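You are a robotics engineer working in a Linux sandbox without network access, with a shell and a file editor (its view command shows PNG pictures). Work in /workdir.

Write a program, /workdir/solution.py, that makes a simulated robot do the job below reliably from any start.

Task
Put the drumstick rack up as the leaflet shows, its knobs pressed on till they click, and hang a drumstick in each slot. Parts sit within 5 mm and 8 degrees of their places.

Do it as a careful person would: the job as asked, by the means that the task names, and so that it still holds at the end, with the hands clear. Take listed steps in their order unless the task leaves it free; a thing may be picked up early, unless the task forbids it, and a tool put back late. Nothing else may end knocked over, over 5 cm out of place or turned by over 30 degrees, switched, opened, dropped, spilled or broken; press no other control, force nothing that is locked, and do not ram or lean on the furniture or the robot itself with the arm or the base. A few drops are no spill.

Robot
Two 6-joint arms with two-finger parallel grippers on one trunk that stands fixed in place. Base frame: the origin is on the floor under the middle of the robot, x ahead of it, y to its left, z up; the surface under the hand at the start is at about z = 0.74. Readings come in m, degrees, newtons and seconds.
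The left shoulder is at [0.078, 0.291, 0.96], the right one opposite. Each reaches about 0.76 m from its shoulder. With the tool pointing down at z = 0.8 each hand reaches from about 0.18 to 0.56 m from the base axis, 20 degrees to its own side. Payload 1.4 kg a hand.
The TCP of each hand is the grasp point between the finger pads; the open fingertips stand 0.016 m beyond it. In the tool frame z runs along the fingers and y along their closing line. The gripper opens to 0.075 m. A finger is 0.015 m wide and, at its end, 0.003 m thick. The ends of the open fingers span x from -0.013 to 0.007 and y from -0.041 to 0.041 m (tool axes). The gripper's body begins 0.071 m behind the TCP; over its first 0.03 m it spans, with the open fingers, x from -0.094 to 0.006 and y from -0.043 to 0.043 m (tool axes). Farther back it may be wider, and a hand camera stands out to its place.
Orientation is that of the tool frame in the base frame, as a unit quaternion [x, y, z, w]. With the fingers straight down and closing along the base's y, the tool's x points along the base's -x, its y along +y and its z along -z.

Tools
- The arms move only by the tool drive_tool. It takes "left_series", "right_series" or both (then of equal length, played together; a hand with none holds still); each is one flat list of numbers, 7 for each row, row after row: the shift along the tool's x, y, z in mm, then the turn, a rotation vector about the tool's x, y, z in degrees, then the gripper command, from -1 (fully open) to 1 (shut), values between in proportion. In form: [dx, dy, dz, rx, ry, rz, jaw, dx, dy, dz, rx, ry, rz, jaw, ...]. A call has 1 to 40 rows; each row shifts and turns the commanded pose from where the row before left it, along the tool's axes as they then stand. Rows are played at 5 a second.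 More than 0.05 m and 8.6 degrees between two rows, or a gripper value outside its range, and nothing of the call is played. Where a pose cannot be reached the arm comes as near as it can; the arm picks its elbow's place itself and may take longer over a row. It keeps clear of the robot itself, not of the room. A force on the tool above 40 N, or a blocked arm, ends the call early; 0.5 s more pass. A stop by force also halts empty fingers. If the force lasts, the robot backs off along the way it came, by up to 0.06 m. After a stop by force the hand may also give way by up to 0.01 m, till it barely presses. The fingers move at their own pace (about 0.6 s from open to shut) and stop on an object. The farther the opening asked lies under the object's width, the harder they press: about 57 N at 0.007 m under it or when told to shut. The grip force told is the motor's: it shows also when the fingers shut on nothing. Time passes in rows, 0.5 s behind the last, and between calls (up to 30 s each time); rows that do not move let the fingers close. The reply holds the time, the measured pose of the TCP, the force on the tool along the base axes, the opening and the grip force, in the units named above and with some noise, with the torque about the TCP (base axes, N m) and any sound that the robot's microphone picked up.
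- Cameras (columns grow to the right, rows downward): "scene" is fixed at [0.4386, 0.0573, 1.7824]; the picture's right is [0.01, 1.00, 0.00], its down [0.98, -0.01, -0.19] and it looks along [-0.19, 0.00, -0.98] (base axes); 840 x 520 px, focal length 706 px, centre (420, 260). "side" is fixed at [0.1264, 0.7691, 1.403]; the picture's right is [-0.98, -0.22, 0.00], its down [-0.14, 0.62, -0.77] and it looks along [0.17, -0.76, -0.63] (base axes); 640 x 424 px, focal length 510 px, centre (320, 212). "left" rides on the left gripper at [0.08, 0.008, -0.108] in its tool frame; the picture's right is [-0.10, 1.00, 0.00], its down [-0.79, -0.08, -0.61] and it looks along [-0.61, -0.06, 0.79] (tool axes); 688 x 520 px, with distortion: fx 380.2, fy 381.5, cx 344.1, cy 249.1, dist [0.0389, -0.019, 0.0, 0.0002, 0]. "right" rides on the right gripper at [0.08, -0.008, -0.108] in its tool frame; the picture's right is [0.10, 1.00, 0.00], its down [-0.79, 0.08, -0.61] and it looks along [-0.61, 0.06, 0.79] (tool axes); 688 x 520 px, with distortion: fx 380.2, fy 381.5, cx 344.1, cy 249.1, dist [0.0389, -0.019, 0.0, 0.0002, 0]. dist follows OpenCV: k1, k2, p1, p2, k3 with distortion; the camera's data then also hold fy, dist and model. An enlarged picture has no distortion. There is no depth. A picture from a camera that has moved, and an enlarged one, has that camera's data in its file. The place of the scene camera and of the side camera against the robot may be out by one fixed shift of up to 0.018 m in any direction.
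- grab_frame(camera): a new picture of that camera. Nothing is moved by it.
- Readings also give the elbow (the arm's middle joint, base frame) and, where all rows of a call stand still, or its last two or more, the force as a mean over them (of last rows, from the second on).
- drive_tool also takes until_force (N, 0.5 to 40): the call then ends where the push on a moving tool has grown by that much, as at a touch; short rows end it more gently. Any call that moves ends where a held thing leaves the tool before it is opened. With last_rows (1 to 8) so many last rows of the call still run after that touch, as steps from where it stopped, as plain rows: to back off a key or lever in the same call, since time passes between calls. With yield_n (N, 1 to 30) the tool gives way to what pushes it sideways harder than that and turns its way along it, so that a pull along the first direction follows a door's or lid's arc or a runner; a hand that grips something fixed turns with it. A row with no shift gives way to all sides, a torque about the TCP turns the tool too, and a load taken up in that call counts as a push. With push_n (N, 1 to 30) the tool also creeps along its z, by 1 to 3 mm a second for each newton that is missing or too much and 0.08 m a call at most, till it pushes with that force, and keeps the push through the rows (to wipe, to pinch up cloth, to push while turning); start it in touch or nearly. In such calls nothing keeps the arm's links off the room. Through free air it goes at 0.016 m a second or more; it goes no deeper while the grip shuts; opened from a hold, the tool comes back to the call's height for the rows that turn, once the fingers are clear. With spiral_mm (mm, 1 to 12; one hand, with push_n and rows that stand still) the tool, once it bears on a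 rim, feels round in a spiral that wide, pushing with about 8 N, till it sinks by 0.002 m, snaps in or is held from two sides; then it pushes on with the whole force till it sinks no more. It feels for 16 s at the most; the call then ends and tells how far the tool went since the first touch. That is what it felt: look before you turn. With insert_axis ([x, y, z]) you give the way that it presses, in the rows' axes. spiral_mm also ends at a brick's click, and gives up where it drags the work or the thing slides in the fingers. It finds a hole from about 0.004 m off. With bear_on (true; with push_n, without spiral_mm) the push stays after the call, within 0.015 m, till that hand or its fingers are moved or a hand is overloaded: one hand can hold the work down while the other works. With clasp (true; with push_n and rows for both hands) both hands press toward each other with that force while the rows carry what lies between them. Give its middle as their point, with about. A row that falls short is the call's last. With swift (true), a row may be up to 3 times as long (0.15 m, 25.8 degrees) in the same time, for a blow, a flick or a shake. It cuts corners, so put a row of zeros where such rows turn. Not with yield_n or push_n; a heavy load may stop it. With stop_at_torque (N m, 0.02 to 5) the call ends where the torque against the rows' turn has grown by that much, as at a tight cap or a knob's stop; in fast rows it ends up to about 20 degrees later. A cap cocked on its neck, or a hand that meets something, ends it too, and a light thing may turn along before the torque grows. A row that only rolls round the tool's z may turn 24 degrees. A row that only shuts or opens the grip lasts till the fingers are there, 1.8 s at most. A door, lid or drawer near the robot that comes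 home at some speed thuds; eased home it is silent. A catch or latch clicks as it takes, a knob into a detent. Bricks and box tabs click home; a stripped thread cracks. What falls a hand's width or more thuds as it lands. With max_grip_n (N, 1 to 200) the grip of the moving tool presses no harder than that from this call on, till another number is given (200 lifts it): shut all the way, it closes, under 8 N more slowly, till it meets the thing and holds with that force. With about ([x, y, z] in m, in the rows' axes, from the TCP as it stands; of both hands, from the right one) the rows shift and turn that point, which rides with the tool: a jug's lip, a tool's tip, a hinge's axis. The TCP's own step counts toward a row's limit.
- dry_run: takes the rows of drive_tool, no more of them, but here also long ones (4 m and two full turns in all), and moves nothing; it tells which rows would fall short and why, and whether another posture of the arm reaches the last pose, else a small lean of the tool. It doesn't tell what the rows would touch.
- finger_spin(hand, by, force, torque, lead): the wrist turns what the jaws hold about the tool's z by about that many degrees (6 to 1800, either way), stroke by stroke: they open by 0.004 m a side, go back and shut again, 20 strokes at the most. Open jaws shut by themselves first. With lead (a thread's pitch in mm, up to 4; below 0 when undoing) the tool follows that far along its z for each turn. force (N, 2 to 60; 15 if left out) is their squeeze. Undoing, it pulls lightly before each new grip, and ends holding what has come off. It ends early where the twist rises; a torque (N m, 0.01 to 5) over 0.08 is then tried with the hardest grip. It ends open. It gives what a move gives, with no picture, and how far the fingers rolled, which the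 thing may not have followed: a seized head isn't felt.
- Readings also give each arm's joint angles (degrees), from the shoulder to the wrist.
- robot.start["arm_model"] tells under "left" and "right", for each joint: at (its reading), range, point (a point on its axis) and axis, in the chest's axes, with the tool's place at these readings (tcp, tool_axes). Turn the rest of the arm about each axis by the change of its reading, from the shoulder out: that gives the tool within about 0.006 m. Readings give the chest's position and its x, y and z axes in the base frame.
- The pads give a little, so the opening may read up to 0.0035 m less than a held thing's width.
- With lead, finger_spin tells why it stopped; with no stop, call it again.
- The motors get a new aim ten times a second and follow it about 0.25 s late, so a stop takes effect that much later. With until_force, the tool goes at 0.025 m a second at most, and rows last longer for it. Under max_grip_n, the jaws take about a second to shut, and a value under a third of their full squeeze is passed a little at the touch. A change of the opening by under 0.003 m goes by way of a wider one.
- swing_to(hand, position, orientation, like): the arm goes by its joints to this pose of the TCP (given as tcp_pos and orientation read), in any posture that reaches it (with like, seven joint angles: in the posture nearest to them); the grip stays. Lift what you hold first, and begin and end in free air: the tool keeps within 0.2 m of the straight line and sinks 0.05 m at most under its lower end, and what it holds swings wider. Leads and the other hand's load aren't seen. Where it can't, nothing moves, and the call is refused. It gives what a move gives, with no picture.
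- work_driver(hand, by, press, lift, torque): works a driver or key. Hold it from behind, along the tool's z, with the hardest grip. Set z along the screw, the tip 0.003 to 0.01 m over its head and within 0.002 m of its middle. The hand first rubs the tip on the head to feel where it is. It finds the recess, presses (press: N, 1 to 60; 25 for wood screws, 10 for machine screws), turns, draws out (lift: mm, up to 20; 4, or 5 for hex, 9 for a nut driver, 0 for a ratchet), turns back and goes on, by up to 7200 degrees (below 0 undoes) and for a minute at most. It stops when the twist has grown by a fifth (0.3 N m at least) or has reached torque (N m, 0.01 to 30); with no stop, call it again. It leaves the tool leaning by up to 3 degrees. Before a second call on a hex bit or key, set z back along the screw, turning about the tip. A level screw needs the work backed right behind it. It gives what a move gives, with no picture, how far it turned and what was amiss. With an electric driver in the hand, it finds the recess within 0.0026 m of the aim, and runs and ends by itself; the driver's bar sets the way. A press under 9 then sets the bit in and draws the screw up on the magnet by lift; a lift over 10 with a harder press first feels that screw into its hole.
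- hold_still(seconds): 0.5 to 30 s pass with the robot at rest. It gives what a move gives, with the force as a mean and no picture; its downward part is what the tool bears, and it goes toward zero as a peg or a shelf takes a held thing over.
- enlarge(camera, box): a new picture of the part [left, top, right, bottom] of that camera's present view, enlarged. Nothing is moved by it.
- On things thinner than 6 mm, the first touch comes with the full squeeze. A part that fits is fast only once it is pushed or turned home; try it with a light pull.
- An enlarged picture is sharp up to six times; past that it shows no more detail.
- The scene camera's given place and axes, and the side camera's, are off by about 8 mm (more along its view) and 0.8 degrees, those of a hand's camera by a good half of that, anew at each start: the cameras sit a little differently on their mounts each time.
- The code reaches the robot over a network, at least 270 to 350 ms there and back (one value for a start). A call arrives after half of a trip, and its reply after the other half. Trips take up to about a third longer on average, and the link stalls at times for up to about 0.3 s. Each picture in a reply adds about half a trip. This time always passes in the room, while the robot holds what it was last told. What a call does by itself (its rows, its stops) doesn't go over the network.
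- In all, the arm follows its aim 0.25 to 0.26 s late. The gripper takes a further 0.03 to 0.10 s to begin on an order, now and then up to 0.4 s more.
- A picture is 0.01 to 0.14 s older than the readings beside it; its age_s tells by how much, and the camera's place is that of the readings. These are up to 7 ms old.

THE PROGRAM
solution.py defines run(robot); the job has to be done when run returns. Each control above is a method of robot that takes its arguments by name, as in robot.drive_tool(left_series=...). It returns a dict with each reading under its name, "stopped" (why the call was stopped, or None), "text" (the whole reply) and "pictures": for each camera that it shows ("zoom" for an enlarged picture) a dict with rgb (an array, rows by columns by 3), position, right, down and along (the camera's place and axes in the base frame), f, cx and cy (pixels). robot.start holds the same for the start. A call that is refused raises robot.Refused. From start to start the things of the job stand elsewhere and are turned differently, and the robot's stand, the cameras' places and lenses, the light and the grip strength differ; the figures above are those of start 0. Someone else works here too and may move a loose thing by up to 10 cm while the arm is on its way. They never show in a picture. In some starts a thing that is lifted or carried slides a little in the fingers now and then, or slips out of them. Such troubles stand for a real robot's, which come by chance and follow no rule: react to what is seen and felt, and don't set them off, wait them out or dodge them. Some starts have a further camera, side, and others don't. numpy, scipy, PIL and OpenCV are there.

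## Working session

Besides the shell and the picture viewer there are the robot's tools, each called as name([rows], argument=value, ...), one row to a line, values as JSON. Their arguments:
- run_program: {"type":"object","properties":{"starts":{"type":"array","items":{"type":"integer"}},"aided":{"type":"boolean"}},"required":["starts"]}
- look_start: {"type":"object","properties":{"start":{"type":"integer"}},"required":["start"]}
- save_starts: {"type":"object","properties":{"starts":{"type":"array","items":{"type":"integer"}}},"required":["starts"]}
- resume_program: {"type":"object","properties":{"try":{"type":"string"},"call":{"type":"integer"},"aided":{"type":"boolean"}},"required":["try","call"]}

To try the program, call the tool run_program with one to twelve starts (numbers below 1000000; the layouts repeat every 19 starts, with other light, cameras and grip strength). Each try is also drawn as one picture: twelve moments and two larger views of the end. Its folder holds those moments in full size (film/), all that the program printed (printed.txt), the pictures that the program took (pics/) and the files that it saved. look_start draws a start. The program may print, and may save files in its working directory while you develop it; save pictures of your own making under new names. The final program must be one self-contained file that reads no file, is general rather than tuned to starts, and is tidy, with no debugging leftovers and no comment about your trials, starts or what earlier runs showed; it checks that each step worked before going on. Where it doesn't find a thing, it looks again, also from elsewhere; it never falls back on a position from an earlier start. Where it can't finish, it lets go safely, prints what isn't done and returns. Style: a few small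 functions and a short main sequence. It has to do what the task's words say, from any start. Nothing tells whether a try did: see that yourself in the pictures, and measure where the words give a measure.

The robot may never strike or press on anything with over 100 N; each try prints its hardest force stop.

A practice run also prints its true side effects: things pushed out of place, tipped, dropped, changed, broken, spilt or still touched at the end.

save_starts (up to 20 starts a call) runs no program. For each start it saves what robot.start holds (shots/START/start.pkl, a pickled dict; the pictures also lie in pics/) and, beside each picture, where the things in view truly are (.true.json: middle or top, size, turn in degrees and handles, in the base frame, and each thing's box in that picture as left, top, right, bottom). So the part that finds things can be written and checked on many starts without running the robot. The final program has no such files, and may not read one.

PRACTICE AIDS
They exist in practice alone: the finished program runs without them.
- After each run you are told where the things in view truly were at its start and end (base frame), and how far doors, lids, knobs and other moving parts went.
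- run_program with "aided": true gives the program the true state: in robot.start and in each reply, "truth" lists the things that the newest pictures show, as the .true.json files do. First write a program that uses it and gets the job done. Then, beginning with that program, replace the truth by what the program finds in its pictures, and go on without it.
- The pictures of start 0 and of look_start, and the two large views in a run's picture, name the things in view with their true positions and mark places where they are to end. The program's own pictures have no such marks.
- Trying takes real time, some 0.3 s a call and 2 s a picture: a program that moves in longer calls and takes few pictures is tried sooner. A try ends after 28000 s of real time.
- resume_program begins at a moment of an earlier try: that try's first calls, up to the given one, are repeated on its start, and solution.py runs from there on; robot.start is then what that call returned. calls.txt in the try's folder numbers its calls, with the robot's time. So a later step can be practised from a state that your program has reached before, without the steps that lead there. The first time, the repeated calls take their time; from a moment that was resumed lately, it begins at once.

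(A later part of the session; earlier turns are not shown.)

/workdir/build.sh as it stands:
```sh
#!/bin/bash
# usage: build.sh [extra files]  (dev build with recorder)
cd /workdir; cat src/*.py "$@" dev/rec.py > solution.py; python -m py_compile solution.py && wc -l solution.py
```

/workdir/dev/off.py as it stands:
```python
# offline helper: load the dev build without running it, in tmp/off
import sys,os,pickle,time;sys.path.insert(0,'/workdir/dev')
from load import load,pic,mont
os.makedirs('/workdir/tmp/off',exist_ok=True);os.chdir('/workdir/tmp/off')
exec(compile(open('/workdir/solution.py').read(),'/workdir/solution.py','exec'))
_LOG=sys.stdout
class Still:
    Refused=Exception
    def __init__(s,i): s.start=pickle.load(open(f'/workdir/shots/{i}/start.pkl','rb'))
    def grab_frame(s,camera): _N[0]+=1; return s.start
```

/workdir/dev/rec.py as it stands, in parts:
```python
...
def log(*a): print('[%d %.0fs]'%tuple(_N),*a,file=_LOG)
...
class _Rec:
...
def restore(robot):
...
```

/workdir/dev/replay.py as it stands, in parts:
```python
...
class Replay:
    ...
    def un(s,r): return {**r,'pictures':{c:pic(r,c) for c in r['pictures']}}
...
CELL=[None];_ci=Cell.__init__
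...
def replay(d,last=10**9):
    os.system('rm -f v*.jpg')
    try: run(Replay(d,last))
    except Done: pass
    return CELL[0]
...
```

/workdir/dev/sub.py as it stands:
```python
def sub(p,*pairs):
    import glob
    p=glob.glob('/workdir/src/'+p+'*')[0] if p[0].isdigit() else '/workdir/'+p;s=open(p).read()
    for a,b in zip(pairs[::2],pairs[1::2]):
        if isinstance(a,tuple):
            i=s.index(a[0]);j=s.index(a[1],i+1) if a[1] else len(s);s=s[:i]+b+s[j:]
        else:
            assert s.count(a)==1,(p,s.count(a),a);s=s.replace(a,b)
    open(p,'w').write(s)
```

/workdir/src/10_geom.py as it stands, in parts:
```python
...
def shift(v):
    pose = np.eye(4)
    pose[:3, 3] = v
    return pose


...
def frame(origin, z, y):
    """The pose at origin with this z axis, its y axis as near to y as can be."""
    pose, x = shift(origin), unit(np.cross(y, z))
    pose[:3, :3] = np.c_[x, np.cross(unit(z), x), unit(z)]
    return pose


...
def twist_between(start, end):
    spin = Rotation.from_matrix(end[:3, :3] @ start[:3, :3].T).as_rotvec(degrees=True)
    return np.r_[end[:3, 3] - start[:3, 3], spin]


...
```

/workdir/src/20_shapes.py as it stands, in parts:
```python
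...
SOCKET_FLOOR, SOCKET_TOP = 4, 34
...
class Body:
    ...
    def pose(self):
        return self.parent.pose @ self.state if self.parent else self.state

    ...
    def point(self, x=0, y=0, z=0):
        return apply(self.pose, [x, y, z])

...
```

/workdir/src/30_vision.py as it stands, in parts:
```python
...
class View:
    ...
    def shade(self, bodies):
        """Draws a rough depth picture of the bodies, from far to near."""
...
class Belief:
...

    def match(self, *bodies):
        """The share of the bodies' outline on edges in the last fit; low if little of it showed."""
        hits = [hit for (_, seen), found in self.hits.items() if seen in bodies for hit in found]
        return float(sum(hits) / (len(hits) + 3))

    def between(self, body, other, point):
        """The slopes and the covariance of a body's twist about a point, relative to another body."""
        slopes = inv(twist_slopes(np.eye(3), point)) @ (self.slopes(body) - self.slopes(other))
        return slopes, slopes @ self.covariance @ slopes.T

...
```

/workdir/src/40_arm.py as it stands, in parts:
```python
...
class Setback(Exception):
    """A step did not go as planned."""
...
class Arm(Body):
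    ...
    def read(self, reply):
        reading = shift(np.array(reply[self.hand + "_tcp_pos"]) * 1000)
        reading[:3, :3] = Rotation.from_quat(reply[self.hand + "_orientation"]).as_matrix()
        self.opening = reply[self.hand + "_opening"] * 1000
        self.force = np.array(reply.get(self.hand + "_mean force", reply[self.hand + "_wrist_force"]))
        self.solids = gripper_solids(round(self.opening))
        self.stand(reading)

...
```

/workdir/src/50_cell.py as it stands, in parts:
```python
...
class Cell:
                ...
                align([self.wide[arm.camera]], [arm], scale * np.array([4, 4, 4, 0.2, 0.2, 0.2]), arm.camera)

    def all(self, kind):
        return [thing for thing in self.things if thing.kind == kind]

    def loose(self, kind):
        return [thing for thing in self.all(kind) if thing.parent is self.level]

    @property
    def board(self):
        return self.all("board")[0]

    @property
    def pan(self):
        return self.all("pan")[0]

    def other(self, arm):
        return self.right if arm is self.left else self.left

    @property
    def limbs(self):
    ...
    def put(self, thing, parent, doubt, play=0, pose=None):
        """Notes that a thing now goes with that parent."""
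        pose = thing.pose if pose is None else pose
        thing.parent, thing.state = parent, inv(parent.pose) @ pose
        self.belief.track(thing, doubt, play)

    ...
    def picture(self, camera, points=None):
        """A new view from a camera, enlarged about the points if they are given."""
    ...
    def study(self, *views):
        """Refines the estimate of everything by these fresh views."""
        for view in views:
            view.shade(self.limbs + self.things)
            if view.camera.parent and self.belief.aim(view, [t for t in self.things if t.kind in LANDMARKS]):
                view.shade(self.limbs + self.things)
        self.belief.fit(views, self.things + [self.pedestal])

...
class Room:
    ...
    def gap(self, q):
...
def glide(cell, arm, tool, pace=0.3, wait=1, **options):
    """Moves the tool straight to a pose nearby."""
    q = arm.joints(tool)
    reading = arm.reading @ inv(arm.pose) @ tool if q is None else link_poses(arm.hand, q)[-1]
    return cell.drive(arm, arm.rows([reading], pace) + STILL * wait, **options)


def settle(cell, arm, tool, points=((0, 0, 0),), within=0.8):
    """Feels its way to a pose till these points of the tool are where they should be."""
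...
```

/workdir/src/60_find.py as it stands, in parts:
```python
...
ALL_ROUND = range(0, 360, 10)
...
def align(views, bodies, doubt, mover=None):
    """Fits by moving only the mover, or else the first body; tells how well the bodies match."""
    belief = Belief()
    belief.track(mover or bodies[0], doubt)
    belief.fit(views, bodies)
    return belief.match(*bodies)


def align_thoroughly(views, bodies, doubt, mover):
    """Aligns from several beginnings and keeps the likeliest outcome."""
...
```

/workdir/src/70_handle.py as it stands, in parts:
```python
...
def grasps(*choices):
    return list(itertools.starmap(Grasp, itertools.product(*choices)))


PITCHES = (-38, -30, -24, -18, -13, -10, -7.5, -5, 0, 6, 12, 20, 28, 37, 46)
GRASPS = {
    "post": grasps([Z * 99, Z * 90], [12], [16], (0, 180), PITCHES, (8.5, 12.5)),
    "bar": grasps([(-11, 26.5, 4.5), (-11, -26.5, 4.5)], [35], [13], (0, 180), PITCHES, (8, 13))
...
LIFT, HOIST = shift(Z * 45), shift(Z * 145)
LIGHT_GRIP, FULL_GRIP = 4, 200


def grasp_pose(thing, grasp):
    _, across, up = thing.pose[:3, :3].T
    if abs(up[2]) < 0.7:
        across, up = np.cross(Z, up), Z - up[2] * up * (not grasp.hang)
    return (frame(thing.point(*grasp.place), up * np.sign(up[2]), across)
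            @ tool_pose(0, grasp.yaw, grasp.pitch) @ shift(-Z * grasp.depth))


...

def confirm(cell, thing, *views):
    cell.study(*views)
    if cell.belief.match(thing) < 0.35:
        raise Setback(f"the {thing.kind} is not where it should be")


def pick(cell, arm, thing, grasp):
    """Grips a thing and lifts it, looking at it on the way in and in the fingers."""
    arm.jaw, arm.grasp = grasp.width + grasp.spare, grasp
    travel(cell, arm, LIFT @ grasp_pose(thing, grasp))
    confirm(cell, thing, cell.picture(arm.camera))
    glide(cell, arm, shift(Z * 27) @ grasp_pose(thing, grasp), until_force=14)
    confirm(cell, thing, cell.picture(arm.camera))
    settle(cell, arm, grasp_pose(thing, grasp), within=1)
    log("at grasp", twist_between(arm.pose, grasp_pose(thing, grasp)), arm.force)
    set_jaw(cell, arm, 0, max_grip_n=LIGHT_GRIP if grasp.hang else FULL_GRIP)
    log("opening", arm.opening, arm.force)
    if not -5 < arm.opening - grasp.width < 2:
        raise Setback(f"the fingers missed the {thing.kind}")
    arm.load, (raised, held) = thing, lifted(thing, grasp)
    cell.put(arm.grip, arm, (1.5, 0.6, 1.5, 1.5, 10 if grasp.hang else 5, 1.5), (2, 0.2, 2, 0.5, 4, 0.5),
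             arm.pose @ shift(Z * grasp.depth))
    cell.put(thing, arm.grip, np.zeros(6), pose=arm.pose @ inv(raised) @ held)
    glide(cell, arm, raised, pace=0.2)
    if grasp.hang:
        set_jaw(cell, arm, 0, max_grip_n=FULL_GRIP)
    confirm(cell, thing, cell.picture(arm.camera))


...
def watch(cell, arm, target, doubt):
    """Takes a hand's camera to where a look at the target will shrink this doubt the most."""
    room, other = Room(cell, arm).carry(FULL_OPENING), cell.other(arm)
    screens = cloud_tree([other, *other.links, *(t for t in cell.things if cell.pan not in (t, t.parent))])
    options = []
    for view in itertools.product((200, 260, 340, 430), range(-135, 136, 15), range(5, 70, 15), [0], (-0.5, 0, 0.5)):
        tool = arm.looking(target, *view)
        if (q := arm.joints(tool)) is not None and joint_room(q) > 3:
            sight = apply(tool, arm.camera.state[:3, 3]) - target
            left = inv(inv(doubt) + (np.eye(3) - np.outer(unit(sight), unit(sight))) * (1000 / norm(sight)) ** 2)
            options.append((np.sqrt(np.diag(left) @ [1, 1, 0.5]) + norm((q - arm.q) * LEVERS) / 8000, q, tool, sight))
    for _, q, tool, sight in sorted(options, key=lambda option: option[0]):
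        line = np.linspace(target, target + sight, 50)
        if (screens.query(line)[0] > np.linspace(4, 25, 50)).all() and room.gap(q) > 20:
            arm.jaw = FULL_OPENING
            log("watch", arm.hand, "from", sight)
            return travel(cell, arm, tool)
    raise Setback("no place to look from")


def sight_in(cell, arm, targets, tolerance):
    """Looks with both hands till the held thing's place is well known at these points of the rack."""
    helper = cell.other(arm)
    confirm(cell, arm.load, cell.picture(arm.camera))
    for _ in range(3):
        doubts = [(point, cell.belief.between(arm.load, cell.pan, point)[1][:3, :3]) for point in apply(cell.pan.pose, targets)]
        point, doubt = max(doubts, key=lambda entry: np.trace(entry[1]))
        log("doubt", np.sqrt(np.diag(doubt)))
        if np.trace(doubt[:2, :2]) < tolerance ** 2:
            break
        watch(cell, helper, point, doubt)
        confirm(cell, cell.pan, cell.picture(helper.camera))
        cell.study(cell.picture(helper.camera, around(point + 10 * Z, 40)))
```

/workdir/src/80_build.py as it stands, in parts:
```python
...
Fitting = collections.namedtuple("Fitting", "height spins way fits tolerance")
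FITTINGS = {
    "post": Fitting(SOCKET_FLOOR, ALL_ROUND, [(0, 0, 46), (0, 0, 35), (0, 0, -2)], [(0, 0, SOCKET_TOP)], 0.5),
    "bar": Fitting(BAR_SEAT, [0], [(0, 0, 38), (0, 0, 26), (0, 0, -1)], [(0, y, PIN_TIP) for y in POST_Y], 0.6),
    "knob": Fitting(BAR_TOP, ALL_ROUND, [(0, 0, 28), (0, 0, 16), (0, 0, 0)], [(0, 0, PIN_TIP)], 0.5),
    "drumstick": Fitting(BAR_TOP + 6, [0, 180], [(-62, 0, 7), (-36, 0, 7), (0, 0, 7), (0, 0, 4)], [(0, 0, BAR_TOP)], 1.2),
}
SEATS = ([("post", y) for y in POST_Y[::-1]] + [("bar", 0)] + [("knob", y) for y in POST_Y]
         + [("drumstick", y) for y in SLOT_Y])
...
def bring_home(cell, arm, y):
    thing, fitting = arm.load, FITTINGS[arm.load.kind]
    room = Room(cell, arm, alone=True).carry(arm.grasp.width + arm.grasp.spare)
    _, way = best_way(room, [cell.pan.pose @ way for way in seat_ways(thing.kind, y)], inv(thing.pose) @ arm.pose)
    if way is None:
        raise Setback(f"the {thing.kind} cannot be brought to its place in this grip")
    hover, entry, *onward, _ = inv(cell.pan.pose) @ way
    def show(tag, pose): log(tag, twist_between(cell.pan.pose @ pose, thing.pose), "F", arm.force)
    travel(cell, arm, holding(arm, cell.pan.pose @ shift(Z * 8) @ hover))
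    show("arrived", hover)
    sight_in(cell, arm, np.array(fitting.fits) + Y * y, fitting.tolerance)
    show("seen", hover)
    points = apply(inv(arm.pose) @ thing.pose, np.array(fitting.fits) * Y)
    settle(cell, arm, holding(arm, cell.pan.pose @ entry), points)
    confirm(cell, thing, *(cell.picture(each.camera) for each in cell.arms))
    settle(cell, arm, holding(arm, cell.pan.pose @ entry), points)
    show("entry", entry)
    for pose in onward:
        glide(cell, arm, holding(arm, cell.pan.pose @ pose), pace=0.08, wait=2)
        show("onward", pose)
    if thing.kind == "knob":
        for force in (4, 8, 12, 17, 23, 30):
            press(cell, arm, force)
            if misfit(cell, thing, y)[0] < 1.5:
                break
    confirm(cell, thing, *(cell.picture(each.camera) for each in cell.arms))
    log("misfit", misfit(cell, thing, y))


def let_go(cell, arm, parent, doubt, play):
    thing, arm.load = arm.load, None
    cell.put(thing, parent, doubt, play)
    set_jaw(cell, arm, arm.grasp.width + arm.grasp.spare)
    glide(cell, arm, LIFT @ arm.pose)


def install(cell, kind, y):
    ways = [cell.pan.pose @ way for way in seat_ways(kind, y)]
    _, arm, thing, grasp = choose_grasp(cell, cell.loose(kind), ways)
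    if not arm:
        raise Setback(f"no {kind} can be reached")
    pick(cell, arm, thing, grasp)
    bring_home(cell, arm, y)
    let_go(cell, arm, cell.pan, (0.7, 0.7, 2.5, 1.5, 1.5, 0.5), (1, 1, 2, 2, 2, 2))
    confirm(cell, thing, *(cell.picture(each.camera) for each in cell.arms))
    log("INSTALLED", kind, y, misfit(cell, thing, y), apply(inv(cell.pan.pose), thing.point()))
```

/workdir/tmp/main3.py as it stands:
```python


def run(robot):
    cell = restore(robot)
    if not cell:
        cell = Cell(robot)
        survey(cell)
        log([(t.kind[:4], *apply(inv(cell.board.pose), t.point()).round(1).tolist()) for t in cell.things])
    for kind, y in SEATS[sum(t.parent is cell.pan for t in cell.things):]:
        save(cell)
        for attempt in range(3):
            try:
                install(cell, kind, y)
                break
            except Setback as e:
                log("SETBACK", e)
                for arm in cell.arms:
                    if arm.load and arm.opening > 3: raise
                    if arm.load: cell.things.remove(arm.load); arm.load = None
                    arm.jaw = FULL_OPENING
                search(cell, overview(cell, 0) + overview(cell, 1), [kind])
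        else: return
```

```bash
cd /workdir; cat > tmp/e.py <<'E'
import sys;sys.path.insert(0,'dev')
from sub import sub
sub('70','PITCHES = (-38, -30, -24, -18, -13, -10, -7.5, -5, 0, 6, 12, 20, 28, 37, 46)','PITCHES = (-38, -30, -24, -20, -17, -14, -11, -8, -5, 0, 6, 12, 20, 28, 37, 46)',
'grasps([Z * 99, Z * 90],','grasps(np.outer((80, 90, 70, 99, 60), Z),',
('def confirm(','def pick('),'''def confirm(cell, things, *views):
    """Studies the views; it is a setback if they show that the things are not where they were."""
    cell.study(*views)
    if cell.belief.match(*things, benefit=1) < 0.4:
        raise Setback(f"the {things[0].kind} is not where it should be")


def check_load(cell, arm, *cameras):
    """Looks at the held thing, which may have slid in the fingers."""
    views, before = [cell.picture(camera) for camera in (arm.camera, *cameras)], arm.grip.state
    for view in views:
        view.shade(cell.limbs)
    match = align(views[:1], [arm.load], 0.1 * SLIDE, arm.grip)
    slid = align_thoroughly(views[:1], [arm.load], SLIDE, arm.grip)
    log("load", round(match, 2), round(slid, 2), twist_between(before, arm.grip.state))
    if slid > match + 0.08:
        cell.put(arm.grip, arm, GRIP_DOUBT, GRIP_PLAY)
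    else:
        arm.grip.state = before
    confirm(cell, [arm.load], *views)


''',
'LIGHT_GRIP, FULL_GRIP = 4, 200\n','''LIGHT_GRIP, FULL_GRIP = 4, 200
GRIP_DOUBT, GRIP_PLAY = (2, 0.6, 2, 1.5, 5, 1.5), (2, 0.2, 2, 0.5, 4, 0.5)
SLIDE = np.array([6, 0.3, 6, 1, 10, 1])
''',
'''    confirm(cell, thing, cell.picture(arm.camera))
    glide(cell, arm, shift(Z * 27) @ grasp_pose(thing, grasp), until_force=14)
    confirm(cell, thing, cell.picture(arm.camera))
''','''    confirm(cell, [thing], cell.picture(arm.camera))
    glide(cell, arm, shift(Z * 27) @ grasp_pose(thing, grasp), until_force=14)
    confirm(cell, [thing], cell.picture(arm.camera))
''',
'''(1.5, 0.6, 1.5, 1.5, 10 if grasp.hang else 5, 1.5), (2, 0.2, 2, 0.5, 4, 0.5),
             arm.pose''','GRIP_DOUBT, GRIP_PLAY, arm.pose',
'''max_grip_n=FULL_GRIP)
    confirm(cell, thing, cell.picture(arm.camera))''','''max_grip_n=FULL_GRIP)
    check_load(cell, arm)''',
'    confirm(cell, arm.load, cell.picture(arm.camera))\n','    check_load(cell, arm)\n',
'confirm(cell, cell.pan, cell.picture(helper.camera))','confirm(cell, cell.rack, cell.picture(helper.camera))',
'if cell.pan not in (t, t.parent))])','if t not in cell.rack)])')
sub('30',('    def match(self','    def between'),'''    def match(self, *bodies, benefit=0):
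        """The share of the bodies' outline on edges in the last fit; benefit if little of it showed."""
        hits = [hit for (_, seen), found in self.hits.items() if seen in bodies for hit in found]
        return float((sum(hits) + 6 * benefit) / (len(hits) + 6))

''')
sub('50','''    def other(self''','''    @property
    def rack(self):
        return [self.pan] + [thing for thing in self.things if thing.parent is self.pan]

    def other(self''')
sub('80','Fitting(SOCKET_FLOOR, ALL_ROUND, [(0, 0, 46), (0, 0, 35), (0, 0, -2)], [(0, 0, SOCKET_TOP)], 0.5)','Fitting(SOCKET_FLOOR, range(0, 360, 5), [(0, 0, 46), (0, 0, 35), (0, 0, 8)], [(0, 0, SOCKET_TOP)], 0.6)',
'''    confirm(cell, thing, *(cell.picture(each.camera) for each in cell.arms))
    settle(''','''    check_load(cell, arm, cell.other(arm).camera)
    settle(''','''    confirm(cell, thing, *(cell.picture(each.camera) for each in cell.arms))
    log("misfit"''','''    check_load(cell, arm, cell.other(arm).camera)
    log("misfit"''',
'''    let_go(cell, arm, cell.pan, (0.7, 0.7, 2.5, 1.5, 1.5, 0.5), (1, 1, 2, 2, 2, 2))
    confirm(cell, thing, ''','''    let_go(cell, arm, cell.pan, SEATED_DOUBT[kind], (1, 1, 2, 2, 2, 2), frame(cell.pan.point(0, y, FITTINGS[kind].height), Z, thing.pose[:3, 1]))
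    confirm(cell, [thing], ''',
'def let_go(cell, arm, parent, doubt, play):','def let_go(cell, arm, parent, doubt, play, pose):','cell.put(thing, parent, doubt, play)','cell.put(thing, parent, doubt, play, pose)',
'SEATS = (','''SEATED_DOUBT = {"post": (0.4, 0.4, 0.3, 0.2, 0.2, 1), "bar": (1.2, 1.2, 0.4, 0.1, 0.5, 0.4), "knob": (0.8, 0.8, 1, 0.5, 0.5, 1), "drumstick": (2.5, 2, 1, 2, 2, 3)}
SEATS = (''')
E
python tmp/e.py; ./build.sh tmp/main3.py; (time python dev/mock.py 0) 2>&1 | grep -v 'study\|err' | cut -c1-200 | tail -n 30
```

```text
1393 solution.py
EXC Setback: the knob is not where it should be
0 calls 173 sim s 397 [('bar', 0, 0, 143), ('post', 0, 150, 12), ('post', 0, -150, 14), ('knob', 0, -150, 153), ('knob', 0, -150, 153), ('drum', -144, 275, 17), ('drum', -92, 345, 17), ('drum', -46, 2

real	2m8.503s
user	2m15.930s
sys	0m0.456s
```

run_program(starts=[0,4,2,12], aided=true)

```text
start 0: the program ran to its end; ended at 387 s after 165 calls; force stops 1, the hardest at 47 N; side effects: drum knob1 is still touched; picture: runs/011_start0/film.png
truly, at the start (base frame, m): rack post middle [0.42, -0.211, 0.77], turned -90.0 degrees; rack post middle [0.42, -0.276, 0.77], turned -90.0 degrees; slotted bar middle [0.275, 0.02, 0.766], turned -90.0 degrees; chicken drumstick middle [0.273, 0.349, 0.775], turned 3.0 degrees; chicken drumstick middle [0.324, 0.311, 0.775], turned 176.0 degrees; chicken drumstick middle [0.372, 0.349, 0.775], turned 2.0 degrees; chicken drumstick middle [0.415, 0.311, 0.775], turned -175.0 degrees; chicken drumstick middle [0.468, 0.349, 0.775], turned -2.0 degrees; post knob middle [0.333, -0.11, 0.764], turned 165.0 degrees; post knob middle [0.254, -0.278, 0.764], turned -41.0 degrees; long yellow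 board middle [0.37, 0.04, 0.755], turned -90.0 degrees; drip pan middle [0.42, 0.02, 0.771], turned -90.0 degrees; steel chicken tray middle [0.37, 0.33, 0.761], turned -90.0 degrees; drumstick rack leaflet middle [0.624, 0.029, 0.873], turned -91.0 degrees
truly, at the end (base frame, m): rack post middle [0.422, -0.132, 0.838], turned -17.0 degrees; rack post middle [0.421, 0.169, 0.838], turned 4.0 degrees; slotted bar middle [0.423, 0.017, 0.903], turned -90.0 degrees; chicken drumstick middle [0.273, 0.349, 0.775], turned 3.0 degrees; chicken drumstick middle [0.324, 0.311, 0.775], turned 176.0 degrees; chicken drumstick middle [0.372, 0.349, 0.775], turned 2.0 degrees; chicken drumstick middle [0.415, 0.311, 0.775], turned -175.0 degrees; chicken drumstick middle [0.468, 0.349, 0.775], turned -2.0 degrees; post knob middle [0.333, -0.11, 0.764], turned 165.0 degrees; post knob middle [0.424, -0.133, 0.917], turned 31.0 degrees; drip pan middle [0.42, 0.02, 0.771], turned -90.0 degrees; long yellow board middle [0.37, 0.04, 0.755], turned -90.0 degrees; drumstick rack leaflet middle [0.624, 0.029, 0.873], turned -91.0 degrees; steel chicken tray middle [0.37, 0.33, 0.761], turned -90.0 degrees
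EXC <run_path>.Setback: stopped in row 7 (right hand): the force on the tool passed its limit at 47 N (the readings are from after the stop); the commanded pose is now the measured one

start 4: the program ran to its end; ended at 443 s after 180 calls; force stops 1, the hardest at 47 N; side effects: drum knob1 is still touched; picture: runs/011_start4/film.png
truly, at the start (base frame, m): rack post middle [0.42, -0.21, 0.77], turned -90.0 degrees; rack post middle [0.42, -0.275, 0.77], turned -90.0 degrees; slotted bar middle [0.275, 0.02, 0.766], turned -90.0 degrees; chicken drumstick middle [0.273, 0.349, 0.775], turned 3.0 degrees; chicken drumstick middle [0.324, 0.311, 0.775], turned 176.0 degrees; chicken drumstick middle [0.372, 0.349, 0.775], turned 2.0 degrees; chicken drumstick middle [0.414, 0.311, 0.775], turned -175.0 degrees; chicken drumstick middle [0.468, 0.349, 0.775], turned -2.0 degrees; post knob middle [0.438, -0.309, 0.764], turned 13.0 degrees; post knob middle [0.244, -0.337, 0.764], turned -24.0 degrees; drip pan middle [0.42, 0.02, 0.771], turned -90.0 degrees; long yellow board middle [0.37, 0.04, 0.755], turned -90.0 degrees; steel chicken tray middle [0.37, 0.33, 0.761], turned -90.0 degrees; drumstick rack leaflet middle [0.625, 0.026, 0.873], turned -88.0 degrees
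truly, at the end (base frame, m): rack post middle [0.421, 0.172, 0.838], turned -3.0 degrees; rack post middle [0.42, -0.128, 0.838], turned -10.0 degrees; slotted bar middle [0.42, 0.025, 0.903], turned -90.0 degrees; chicken drumstick middle [0.273, 0.349, 0.775], turned 3.0 degrees; chicken drumstick middle [0.324, 0.311, 0.775], turned 176.0 degrees; chicken drumstick middle [0.372, 0.349, 0.775], turned 2.0 degrees; chicken drumstick middle [0.414, 0.311, 0.775], turned -175.0 degrees; chicken drumstick middle [0.468, 0.349, 0.775], turned -2.0 degrees; post knob middle [0.438, -0.309, 0.764], turned 13.0 degrees; post knob middle [0.419, -0.126, 0.917], turned -152.0 degrees; drip pan middle [0.42, 0.02, 0.771], turned -90.0 degrees; long yellow board middle [0.37, 0.04, 0.755], turned -90.0 degrees; drumstick rack leaflet middle [0.625, 0.026, 0.873], turned -88.0 degrees
EXC <run_path>.Setback: stopped in row 7 (right hand): the force on the tool passed its limit at 47 N (the readings are from after the stop); the commanded pose is now the measured one

start 2: the program ran to its end; ended at 429 s after 176 calls; force stops 0; side effects: drum knob0 is still touched; picture: runs/011_start2/film.png
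truly, at the start (base frame, m): rack post middle [0.42, -0.11, 0.77], turned -90.0 degrees; rack post middle [0.42, -0.175, 0.77], turned -90.0 degrees; slotted bar middle [0.275, 0.12, 0.766], turned -90.0 degrees; chicken drumstick middle [0.273, 0.449, 0.775], turned 3.0 degrees; chicken drumstick middle [0.324, 0.411, 0.775], turned 176.0 degrees; chicken drumstick middle [0.372, 0.449, 0.775], turned 2.0 degrees; chicken drumstick middle [0.414, 0.411, 0.775], turned -175.0 degrees; chicken drumstick middle [0.468, 0.449, 0.775], turned -2.0 degrees; post knob middle [0.239, -0.223, 0.764], turned -97.0 degrees; post knob middle [0.224, -0.123, 0.764], turned -103.0 degrees; steel chicken tray middle [0.37, 0.43, 0.761], turned -90.0 degrees; long yellow board middle [0.37, 0.14, 0.755], turned -90.0 degrees; drip pan middle [0.42, 0.12, 0.771], turned -90.0 degrees; drumstick rack leaflet middle [0.62, 0.14, 0.873], turned -90.0 degrees
truly, at the end (base frame, m): rack post middle [0.42, -0.03, 0.838], turned -4.0 degrees; rack post middle [0.42, 0.27, 0.838], turned -2.0 degrees; slotted bar middle [0.419, 0.12, 0.902], turned -90.0 degrees; chicken drumstick middle [0.273, 0.449, 0.775], turned 3.0 degrees; chicken drumstick middle [0.324, 0.411, 0.775], turned 176.0 degrees; chicken drumstick middle [0.372, 0.449, 0.775], turned 2.0 degrees; chicken drumstick middle [0.414, 0.411, 0.775], turned -175.0 degrees; chicken drumstick middle [0.468, 0.449, 0.775], turned -2.0 degrees; post knob middle [0.239, -0.221, 0.8], turned -97.0 degrees; post knob middle [0.42, -0.03, 0.917], turned 88.0 degrees; drip pan middle [0.42, 0.12, 0.771], turned -90.0 degrees; long yellow board middle [0.37, 0.14, 0.755], turned -90.0 degrees; drumstick rack leaflet middle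 [0.62, 0.14, 0.873], turned -90.0 degrees
EXC <run_path>.Setback: no clear way for the arm

start 12: the program ran to its end; ended at 391 s after 154 calls; force stops 1, the hardest at 48 N; side effects: drum bar is still touched; drum knob1 is still touched; picture: runs/011_start12/film.png
truly, at the start (base frame, m): rack post middle [0.42, -0.16, 0.77], turned -90.0 degrees; rack post middle [0.42, -0.225, 0.77], turned -90.0 degrees; slotted bar middle [0.275, 0.07, 0.766], turned -90.0 degrees; chicken drumstick middle [0.273, 0.399, 0.775], turned 3.0 degrees; chicken drumstick middle [0.324, 0.361, 0.775], turned 176.0 degrees; chicken drumstick middle [0.372, 0.399, 0.775], turned 2.0 degrees; chicken drumstick middle [0.414, 0.361, 0.775], turned -175.0 degrees; chicken drumstick middle [0.468, 0.399, 0.775], turned -2.0 degrees; post knob middle [0.314, -0.324, 0.764], turned -20.0 degrees; post knob middle [0.449, -0.259, 0.764], turned 4.0 degrees; long yellow board middle [0.37, 0.09, 0.755], turned -90.0 degrees; drip pan middle [0.42, 0.07, 0.771], turned -90.0 degrees; steel chicken tray middle [0.37, 0.38, 0.761], turned -90.0 degrees; drumstick rack leaflet middle [0.629, 0.055, 0.873], turned -89.0 degrees
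truly, at the end (base frame, m): rack post middle [0.421, 0.222, 0.838], turned -4.0 degrees; rack post middle [0.421, -0.077, 0.838], turned -34.0 degrees; slotted bar middle [0.421, 0.075, 0.903], turned -90.0 degrees; chicken drumstick middle [0.273, 0.399, 0.775], turned 3.0 degrees; chicken drumstick middle [0.324, 0.361, 0.775], turned 176.0 degrees; chicken drumstick middle [0.372, 0.399, 0.775], turned 2.0 degrees; chicken drumstick middle [0.414, 0.361, 0.775], turned -175.0 degrees; chicken drumstick middle [0.468, 0.399, 0.775], turned -2.0 degrees; post knob middle [0.314, -0.324, 0.764], turned -20.0 degrees; post knob middle [0.422, -0.074, 0.917], turned -145.0 degrees; drip pan middle [0.42, 0.07, 0.771], turned -90.0 degrees; long yellow board middle [0.37, 0.09, 0.755], turned -90.0 degrees; drumstick rack leaflet middle [0.629, 0.055, 0.873], turned -89.0 degrees
EXC <run_path>.Setback: stopped in row 6 (right hand): the force on the tool passed its limit at 48 N (the readings are from after the stop); the commanded pose is now the measured one
```

```bash
cd /workdir; for s in 0 4 2 12; do echo == $s; grep 'entry\|onward\|misfit\|INST\|press\|reply\|SETB\|SAVED\|real \|\] grasp' runs/011_start$s/log.txt | grep -v '^ ' | sed 's/np.float64//g; s/\(\.[0-9][0-9]\)[0-9]*/\1/g; s/Grasp(place=//; s/array//g; s/  */ /g' | cut -c1-170; done
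```

```text
== 0
[20 88s] SAVED call 20
[20 88s] grasp 11.01 ('right', 'post', ([ 339.8 , -275.71, 771.59])) ([ 0., 0., 90.]), width=12, spare=16, yaw=0, pitch=-5, depth=8.5, hang=0)
[48 151s] entry [-1.04 1.13 0.62 0.05 0.02 0.05] F [ 1.1 1.05 -1.65]
[49 154s] onward [ 3.14 8.99 19.04 2.91 -1.96 1.2 ] F [-3.22 -3.69 6.91]
[51 154s] misfit ((28.93), (1.87))
[55 158s] INSTALLED post 150 ((0.16), (0.13)) [ 0.06 150.14 4.07]
[56 161s] SAVED call 56
[56 161s] grasp 10.67 ('right', 'post', ([ 338.51, -211.53, 768.9 ])) ([ 0., 0., 80.]), width=12, spare=16, yaw=0, pitch=-11, depth=8.5, hang=0)
[81 220s] entry [-0.53 -0.08 0.16 0.07 0.11 -0.18] F [-1.09 -0.4 0.7 ]
[82 223s] onward [-0.73 0.89 0.63 0.01 0.08 -0.09] F [-0.63 -0.79 1.35]
[84 223s] misfit ((7.74), (0.16))
[88 228s] INSTALLED post -150 ((0.05), (0.04)) [ -0.05 -150.02 4.02]
[89 230s] SAVED call 89
[89 230s] grasp 6.64 ('right', 'bar', ([273.59, 19.15, 761.37])) (0, -26.5, 4.5), width=48, spare=13, yaw=90, pitch=20, depth=13, hang=0)
[121 303s] entry [ 0.53 1. 0.95 0.19 -0.14 0.09] F [-3.01 -2.25 -1.9 ]
[122 306s] onward [-0.2 1.92 1.92 0.04 0.17 0.13] F [-0.11 -0.67 1.74]
[124 306s] misfit ((1.90), (0.30))
[128 311s] INSTALLED bar 0 ((0.82), (1.03)) [ 0.67 -0.07 144.32]
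[129 313s] SAVED call 129
[129 313s] grasp 7.87 ('right', 'knob', ([ 252.37, -279.06, 753.44])) ([ 0., 0., 11.]), width=22, spare=14, yaw=60, pitch=0, depth=9, hang=0)
[157 367s] entry [-0.93 -1.03 -1.85 -0.16 0.44 -0.11] F [3.16 2.27 0.37]
[158 369s] reply drive_tool {'heard': 'snap'}
[158 369s] onward [-0.02 -0.22 0.99 -0.28 -0.14 0.12] F [0.38 0.29 2.14]
[159 372s] press 4 [ 0.63 1.21 16.53] [ -1.36 -150.84 151.8 ] [-0. 0.01 1. ]
[160 374s] press 4 [-4. -2.45 -2.75] [ -1.84 -150.76 154.62] [0. 0.01 1. ]
[161 377s] press 8 [-1.12 1.08 25.45] [ -2.36 -153.04 147.29] [0.01 0.03 1. ]
[162 379s] press 8 [-2.23 -1.31 -1.84] [ 0.75 -152.06 154.19] [-0.01 0.01 1. ]
[163 382s] press 12 [-1.62 0.63 35.7 ] [ -2.9 -155.1 143.31] [0.01 0.03 1. ]
[164 384s] press 12 [-0.31 0. -1.32] [ 1.81 -153.2 153.88] [-0.02 0.02 1. ]
[165 387s] reply drive_tool {'stopped': 'stopped in row 7 (right hand): the force on the tool passed its limit at 47 N (the readings are from after the stop); the command
[165 387s] SETBACK stopped in row 7 (right hand): the force on the tool passed its limit at 47 N (the readings are from after the stop); the commanded pose is now the mea
[165 387s] real 746 s {'drive_tool': [99, 461.6], 'grab_frame': [56, 86.9], 'enlarge': [10, 18.4]} cpu 90
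== 4
[20 89s] SAVED call 20
[20 89s] grasp 11.15 ('right', 'post', ([ 340.27, -209.78, 769.31])) ([ 0., 0., 99.]), width=12, spare=16, yaw=0, pitch=0, depth=8.5, hang=0)
[50 153s] entry [ 0.63 -0.3 0.12 -0.19 0.05 0.02] F [ 2.24 2.11 -3.7 ]
[51 156s] onward [ 1.22 2.71 5.7 0.8 -0.55 0.1 ] F [-1.39 -1.4 1.53]
[53 156s] misfit ((14.23), (1.10))
[57 161s] INSTALLED post 150 ((0.34), (0.16)) [ 0.16 149.75 4.17]
[58 163s] SAVED call 58
[58 163s] grasp 6.82 ('right', 'post', ([ 340.66, -275.18, 769.61])) ([ 0., 0., 70.]), width=12, spare=16, yaw=0, pitch=-14, depth=8.5, hang=0)
[65 186s] reply drive_tool {'stopped': 'stopped in row 7 (right hand): the held thing left the tool; the commanded pose is now the measured one', 'stopped in row 7 (right
[65 186s] SETBACK the post slipped out of the fingers
[71 202s] grasp 9.78 ('right', 'post', ([ 343.94, -275.12, 768.06])) ([ 0., 0., 70.]), width=12, spare=16, yaw=0, pitch=-14, depth=8.5, hang=0)
[91 249s] entry [ 0.24 -0.29 0.29 0.06 -0.19 -0.04] F [ 1.57 0.36 -1.59]
[92 252s] onward [ 1.39 1.06 2.79 0.05 -0.16 -0.16] F [-3.09 -2.49 7. ]
[94 252s] misfit ((10.56), (0.16))
[98 256s] INSTALLED post -150 ((0.29), (0.11)) [ -0.14 -149.75 4.08]
[99 258s] SAVED call 99
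[99 258s] grasp 8.43 ('left', 'bar', ([274.06, 20.79, 761.79])) (0, 26.5, 4.5), width=48, spare=13, yaw=-90, pitch=20, depth=9, hang=0)
[134 343s] entry [-0.93 -0.02 -0.56 0.11 0.24 0.02] F [ 1.65 -0.54 -0.17]
[135 346s] onward [ 0.87 0.97 2.09 -0.11 -0.12 0.1 ] F [-0.22 -0.11 0.67]
[137 346s] misfit ((1.83), (0.23))
[141 351s] INSTALLED bar 0 ((0.45), (0.01)) [ -0.39 0.19 144.03]
[142 353s] SAVED call 142
[142 353s] grasp 7.67 ('right', 'knob', ([ 243.65, -337.1 , 753.64])) ([ 0., 0., 11.]), width=22, spare=14, yaw=45, pitch=0, depth=9, hang=0)
[172 423s] entry [ 0.41 -0.02 0.24 -0.02 0.1 -0.24] F [-1.14 -0.53 -1.69]
[173 425s] onward [ 0.14 0.27 2.08 -0.08 -0.31 -0.13] F [0.02 0.18 1.4 ]
[174 427s] reply drive_tool {'heard': 'snap'}
[174 427s] press 4 [ 0.53 -0.34 17.3 ] [ -3.13 -150.52 151.46] [ 0.01 -0.01 1. ]
[175 430s] press 4 [-1.76 -0.49 -1.62] [ -2.22 -149.73 153.78] [ 0. -0.01 1. ]
[176 432s] press 8 [ 0.37 -0.73 25.11] [ -5.11 -149.54 147.59] [ 0.02 -0.01 1. ]
[177 435s] press 8 [ 0.65 0.26 -0.68] [ -2.51 -148.14 153.51] [ 0. -0.01 1. ]
[178 437s] press 12 [ 0.23 -0.82 35.34] [ -6.82 -147.22 143.06] [ 0.03 -0.02 1. ]
[179 440s] press 12 [-0.07 0.16 -1.59] [ -1.58 -145.8 153.67] [ 0. -0.03 1. ]
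[180 443s] reply drive_tool {'stopped': 'stopped in row 7 (right hand): the force on the tool passed its limit at 47 N (the readings are from after the stop); the command
[180 443s] SETBACK stopped in row 7 (right hand): the force on the tool passed its limit at 47 N (the readings are from after the stop); the commanded pose is now the mea
[180 443s] real 820 s {'drive_tool': [111, 522.1], 'grab_frame': [60, 89.5], 'enlarge': [9, 15.6]} cpu 104
== 2
[22 94s] SAVED call 22
[22 94s] grasp 11.24 ('right', 'post', ([ 340.87, -175.31, 770.83])) ([ 0., 0., 99.]), width=12, spare=16, yaw=0, pitch=0, depth=8.5, hang=0)
[45 148s] entry [-0.33 -0.02 0.45 -0.06 -0.05 -0.28] F [ 3.58 4.13 -4.21]
[46 151s] onward [ 0.34 -0.37 2.03 -0.13 0.29 -0.3 ] F [-2.2 -2.73 1.02]
[48 151s] misfit ((9.05), (0.25))
[52 156s] INSTALLED post 150 ((0.15), (0.07)) [ -0. 150.15 4.02]
[53 158s] SAVED call 53
[53 158s] grasp 11.01 ('right', 'post', ([ 339.98, -110.82, 769.75])) ([ 0., 0., 90.]), width=12, spare=16, yaw=0, pitch=-5, depth=8.5, hang=0)
[78 221s] entry [-0.68 -1.01 0.36 -0.22 -0.14 0.11] F [ 0.74 0.35 -1.82]
[79 224s] onward [ 0.18 0.06 0.13 -0.08 0.06 -0.03] F [-2.48 -0.86 1.37]
[81 224s] misfit ((7.39), (0.07))
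[85 228s] INSTALLED post -150 ((0.16), (0.04)) [ -0.14 -149.92 3.97]
[86 231s] SAVED call 86
[86 231s] grasp 9.10 ('left', 'bar', ([274.28, 119.96, 761.93])) (-11, 26.5, 4.5), width=35, spare=13, yaw=0, pitch=6, depth=8, hang=0)
[114 298s] entry [-0.01 -0.31 0.1 -0.13 0.02 0.1 ] F [-2.63 0.81 -1.72]
[115 301s] onward [-0.66 0.82 0.36 -0.04 0.25 0.21] F [ 1.1 -0.94 1.81]
[117 301s] misfit ((1.18), (0.23))
[121 306s] INSTALLED bar 0 ((1.01), (0.17)) [ -0.77 -0.15 143.76]
[122 309s] SAVED call 122
[122 309s] grasp 4.90 ('right', 'knob', ([ 222.65, -124.24, 753.56])) ([ 0., 0., 11.]), width=22, spare=14, yaw=90, pitch=-8, depth=9, hang=0)
[123 320s] reply drive_tool {'right hand out of reach, approached as far as the arm can': "row 20 (row 20: the arm would meet the robot's body; short by 0.00 m and 1.0 de
[153 381s] entry [-0.28 1.45 0.18 0.14 0. 0.26] F [-4.21 -2.51 -1.25]
[154 383s] onward [-1.39 0.79 1. -0.21 0.46 0.3 ] F [-0.86 -1.27 1.52]
[155 386s] reply drive_tool {'heard': 'snap'}
[155 386s] press 4 [-1.53 -3.11 15.47] [ -0.95 -149.61 150.41] [0.01 0. 1. ]
[156 388s] press 4 [-2.63 -2.12 -0.64] [ -0.14 -149.44 153.02] [ 0. -0. 1.]
[158 388s] misfit ((0.90), (0.26))
[162 393s] INSTALLED knob -150 ((0.41), (0.02)) [ -0.03 -149.7 152.72]
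[163 395s] SAVED call 163
[163 395s] grasp 3.68 ('left', 'knob', ([ 238.39, -223.85, 753.56])) ([ 0., 0., 11.]), width=22, spare=14, yaw=45, pitch=-14, depth=9, hang=0)
[176 428s] SETBACK no clear way for the arm
[176 428s] real 800 s {'drive_tool': [102, 485.9], 'grab_frame': [64, 97.4], 'enlarge': [10, 17.9]} cpu 112
== 12
[20 90s] SAVED call 20
[20 90s] grasp 11.12 ('right', 'post', ([ 340.73, -161.38, 769.92])) ([ 0., 0., 99.]), width=12, spare=16, yaw=0, pitch=0, depth=8.5, hang=0)
[44 148s] entry [-0.02 -0. -0.76 0.1 -0.21 0.27] F [ 1.12 0.33 -0.82]
[45 151s] onward [ 0.53 2.31 5.19 0.58 -0.25 -0.28] F [-2.23 -3.07 1.38]
[47 151s] misfit ((12.02), (0.51))
[51 156s] INSTALLED post 150 ((0.17), (0.10)) [ 0.15 150.06 4.07]
[52 158s] SAVED call 52
[52 158s] grasp 8.86 ('right', 'post', ([ 339.36, -226.99, 769.19])) ([ 0., 0., 80.]), width=12, spare=16, yaw=0, pitch=-11, depth=8.5, hang=0)
[79 230s] entry [-0.61 0.29 0.27 -0.22 0.1 0.03] F [-0.96 -0.4 -3.8 ]
[80 232s] onward [-0.13 -1.1 0.37 -0.24 0.45 -0.17] F [-0.34 0.37 1.74]
[82 232s] misfit ((7.81), (0.32))
[86 237s] INSTALLED post -150 ((0.20), (0.04)) [ 0.16 -150.13 3.96]
[87 240s] SAVED call 87
[87 240s] grasp 10.01 ('left', 'bar', ([273.47, 69.21, 762.05])) (-11, 26.5, 4.5), width=35, spare=13, yaw=0, pitch=6, depth=8, hang=0)
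[113 302s] entry [-0.04 -0.46 -0.18 0.11 0.15 0.06] F [0.2 0.03 0.02]
[114 305s] onward [-0.28 0.34 0.83 -0.02 0.28 0.19] F [0.25 0.07 0.91]
[116 305s] misfit ((1.09), (0.26))
[120 310s] INSTALLED bar 0 ((1.00), (0.04)) [ -0.61 0.51 144.11]
[121 313s] SAVED call 121
[121 313s] grasp 4.97 ('right', 'knob', ([ 448.02, -260.23, 753.81])) ([ 0., 0., 11.]), width=22, spare=14, yaw=60, pitch=-11, depth=9, hang=0)
[146 370s] entry [-0.29 0. -0.63 0.05 0.05 -0.04] F [ 1.77 0.7 -0.07]
[147 373s] onward [-1.54 0.33 2.89 0.14 0.12 0.04] F [0.66 0.34 1.4 ]
[148 375s] reply drive_tool {'heard': 'snap'}
[148 375s] press 4 [ 0.57 -1.02 15.19] [ -1.71 -148.61 151.38] [ 0.01 -0.01 1. ]
[149 378s] press 4 [-0.67 -0.27 -1.99] [ -1.46 -148.15 154.04] [ 0. -0.01 1. ]
[150 380s] press 8 [ 0.74 -0.86 24.35] [ -3.38 -146.24 146.52] [ 0.03 -0.02 1. ]
[151 383s] press 8 [-0.49 -0.24 -2.57] [ -0.81 -144.03 154.4 ] [ 0. -0.03 1. ]
[152 385s] press 12 [-1.41 -2.44 33.87] [ -4.68 -146.18 142.17] [ 0.04 -0.03 1. ]
[153 388s] press 12 [-0.37 -0.18 -2.61] [ -0.42 -143.9 155.43] [ 0.01 -0.04 1. ]
[154 390s] reply drive_tool {'stopped': 'stopped in row 6 (right hand): the force on the tool passed its limit at 48 N (the readings are from after the stop); the command
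[154 390s] SETBACK stopped in row 6 (right hand): the force on the tool passed its limit at 48 N (the readings are from after the stop); the commanded pose is now the mea
[154 390s] real 738 s {'drive_tool': [92, 450.9], 'grab_frame': [54, 84.3], 'enlarge': [8, 14.6]} cpu 96
```

```bash
cd /workdir; tail -n 42 runs/011_start2/log.txt | grep -v '^ *[~^]*$' | cut -c1-200; cat >> dev/replay.py <<'E'
def resume(d,call,last=10**9):
    """offline: restore the cell saved at that call, and replay the recorded replies from there"""
    r=Replay(d,last);r.start=r.prev=r.un(r.R[call][3]);r.k=call+1;_N[0]=call
    c=CELL[0]=restore(r);c.robot=_Rec(r);return c
E
cat > tmp/q.py <<'E'
__name__='x'
exec(open('/workdir/dev/replay.py').read())
c=resume('011_start2',163)
_route=route
def route(room,s,g):
    print('route',s,room.gap(s),g,room.gap(g),[round(room.gap(q)) for q in np.linspace(s,g,25)]);t=time.time()
    try: return _route(room,s,g)
    finally: print(time.time()-t);global LAST;LAST=room,s,g
try: install(c,'knob',150)
except Setback as e: print(e)
E
python tmp/q.py | grep -v study | cut -c1-250
```

```text
[153 381s] entry [-0.28  1.45  0.18  0.14  0.    0.26] F [-4.21 -2.51 -1.25]
[154 383s] onward [-1.39  0.79  1.   -0.21  0.46  0.3 ] F [-0.86 -1.27  1.52]
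[155 386s]    reply drive_tool {'heard': 'snap'}
[155 386s] press 4 [-1.53 -3.11 15.47] [  -0.95 -149.61  150.41] [0.01 0.   1.  ]
[156 388s] press 4 [-2.63 -2.12 -0.64] [  -0.14 -149.44  153.02] [ 0. -0.  1.]
[158 388s] load 0.78 0.77 [-0.35 -0.03  0.38  0.07 -1.89  0.29]
[158 388s]   study ['right', 'left'] bar:0.92 boar:0.95 pan:0.47 post:0.31 knob:0.82 knob:0.71 L[0.0, 0.1, 0.0] R[0.2, -0.5, -0.1] 0.3s
[158 388s]      err knob[-0.5, 0.8, 0.3] yaw 88.0 tilt 1 (est 0) GRIP [-0.3, 0.1, -1.6, -0.3, -0.5, -0.2]
[158 388s] misfit (np.float64(0.9015982201067722), np.float64(0.2678219742914965))
[162 393s]   study ['left', 'right'] bar:0.91 boar:0.94 pan:0.81 post:0.54 knob:0.81 knob:0.60 L[0.1, 0.1, 0.0] R[0.4, -0.4, 0.1] 0.4s
[162 393s] INSTALLED knob -150 (np.float64(0.41122582110504663), np.float64(0.027413361664179133)) [  -0.03 -149.7   152.72]
[163 395s] SAVED call 163
[163 395s] grasp 3.68020385121233 ('left', 'knob', array([ 238.39, -223.85,  753.56])) Grasp(place=array([ 0.,  0., 11.]), width=22, spare=14, yaw=45, pitch=-14, depth=9, hang=0)
[166 413s]   study ['left'] boar:0.93 knob:0.74 L[1.2, 1.0, -0.6] R[0.0, 0.1, 0.0] 0.3s
[168 416s]   study ['left'] boar:0.92 knob:0.75 L[-1.9, -0.4, -0.2] R[-0.0, 0.0, 0.0] 0.2s
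[173 424s] at grasp [ 0.06  0.88 -2.3   0.04 -0.17 -0.02] [-3.53  6.39  0.81]
[174 426s] opening 20.7 [-3.1   6.02  0.31]
[176 428s] load 0.74 0.82 [-0.6   0.03  2.94  1.2  -1.16  1.09]
[176 428s]   study ['left'] boar:0.93 knob:0.71 L[-0.5, 0.6, -0.4] R[-0.0, 0.0, 0.0] 0.1s
[176 428s]      err knob[-0.8, -1.8, 1.2] yaw -97.0 tilt 0 (est 3) GRIP [0.5, 0.2, 1.5, 0.0, -2.6, 0.0]
[176 428s] SETBACK no clear way for the arm
[176 428s] Traceback (most recent call last):
  File "solution.py", line 1361, in run
    try: _run(r)
  File "solution.py", line 1287, in run
    install(cell, kind, y)
  File "solution.py", line 1271, in install
    bring_home(cell, arm, y)
  File "solution.py", line 1237, in bring_home
    travel(cell, arm, holding(arm, cell.pan.pose @ shift(Z * 8) @ hover))
  File "solution.py", line 861, in travel
    steps = [q for a, b in itertools.pairwise(route(room, arm.q, goal)) for q in joint_steps(a, b, 22 if arm.load else 30)]
  File "solution.py", line 850, in route
    raise Setback("no clear way for the arm")
<run_path>.Setback: no clear way for the arm
[176 428s] real 800 s {'drive_tool': [102, 485.9], 'grab_frame': [64, 97.4], 'enlarge': [10, 17.9]} cpu 112
[163 0s] restored /workdir/runs/011_start2/cell_3954.pkl
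[163 0s] grasp 3.68020385121233 ('left', 'knob', array([ 238.39, -223.85,  753.56])) Grasp(place=array([ 0.,  0., 11.]), width=22, spare=14, yaw=45, pitch=-14, depth=9, hang=0)
route [ 53.52  11.9   68.32  84.08  84.84 -18.99] 44.04173343322806 [ 62.46  71.01  33.49  73.91  79.17 111.14] 21.774147397086423 [44, 32, 20, 9, -3, -14, -17, -23, -22, -19, -21, -22, -22, -21, -22, -22, -20, -20, -12, -6, -1, 1, 7, 14, 22]
4.984982252120972
[173 424s] at grasp [ 0.06  0.88 -2.3   0.04 -0.17  0.03] [-3.53  6.39  0.81]
[174 426s] opening 20.7 [-3.1   6.02  0.31]
[176 428s] load 0.76 0.8 [-0.55  0.11  2.86  0.48 -1.47 -0.58]
[176 428s]      err knob[-0.8, -1.8, 1.1] yaw -97.0 tilt 0 (est 3) GRIP [0.5, 0.2, 1.5, 0.0, -2.6, 0.0]
route [ 62.33  71.55  33.52  73.47  79.12 111.12] 25.890425403966233 [-8.7  18.04 92.41 70.93 75.8  97.36] 25.123892054394076 [26, 6, -15, -24, -24, -24, -24, -24, -23, -24, -24, -22, -21, -17, -11, -14, -7, -10, 3, 19, 23, 27, 31, 24, 25]
7.757531404495239
no clear way for the arm
```

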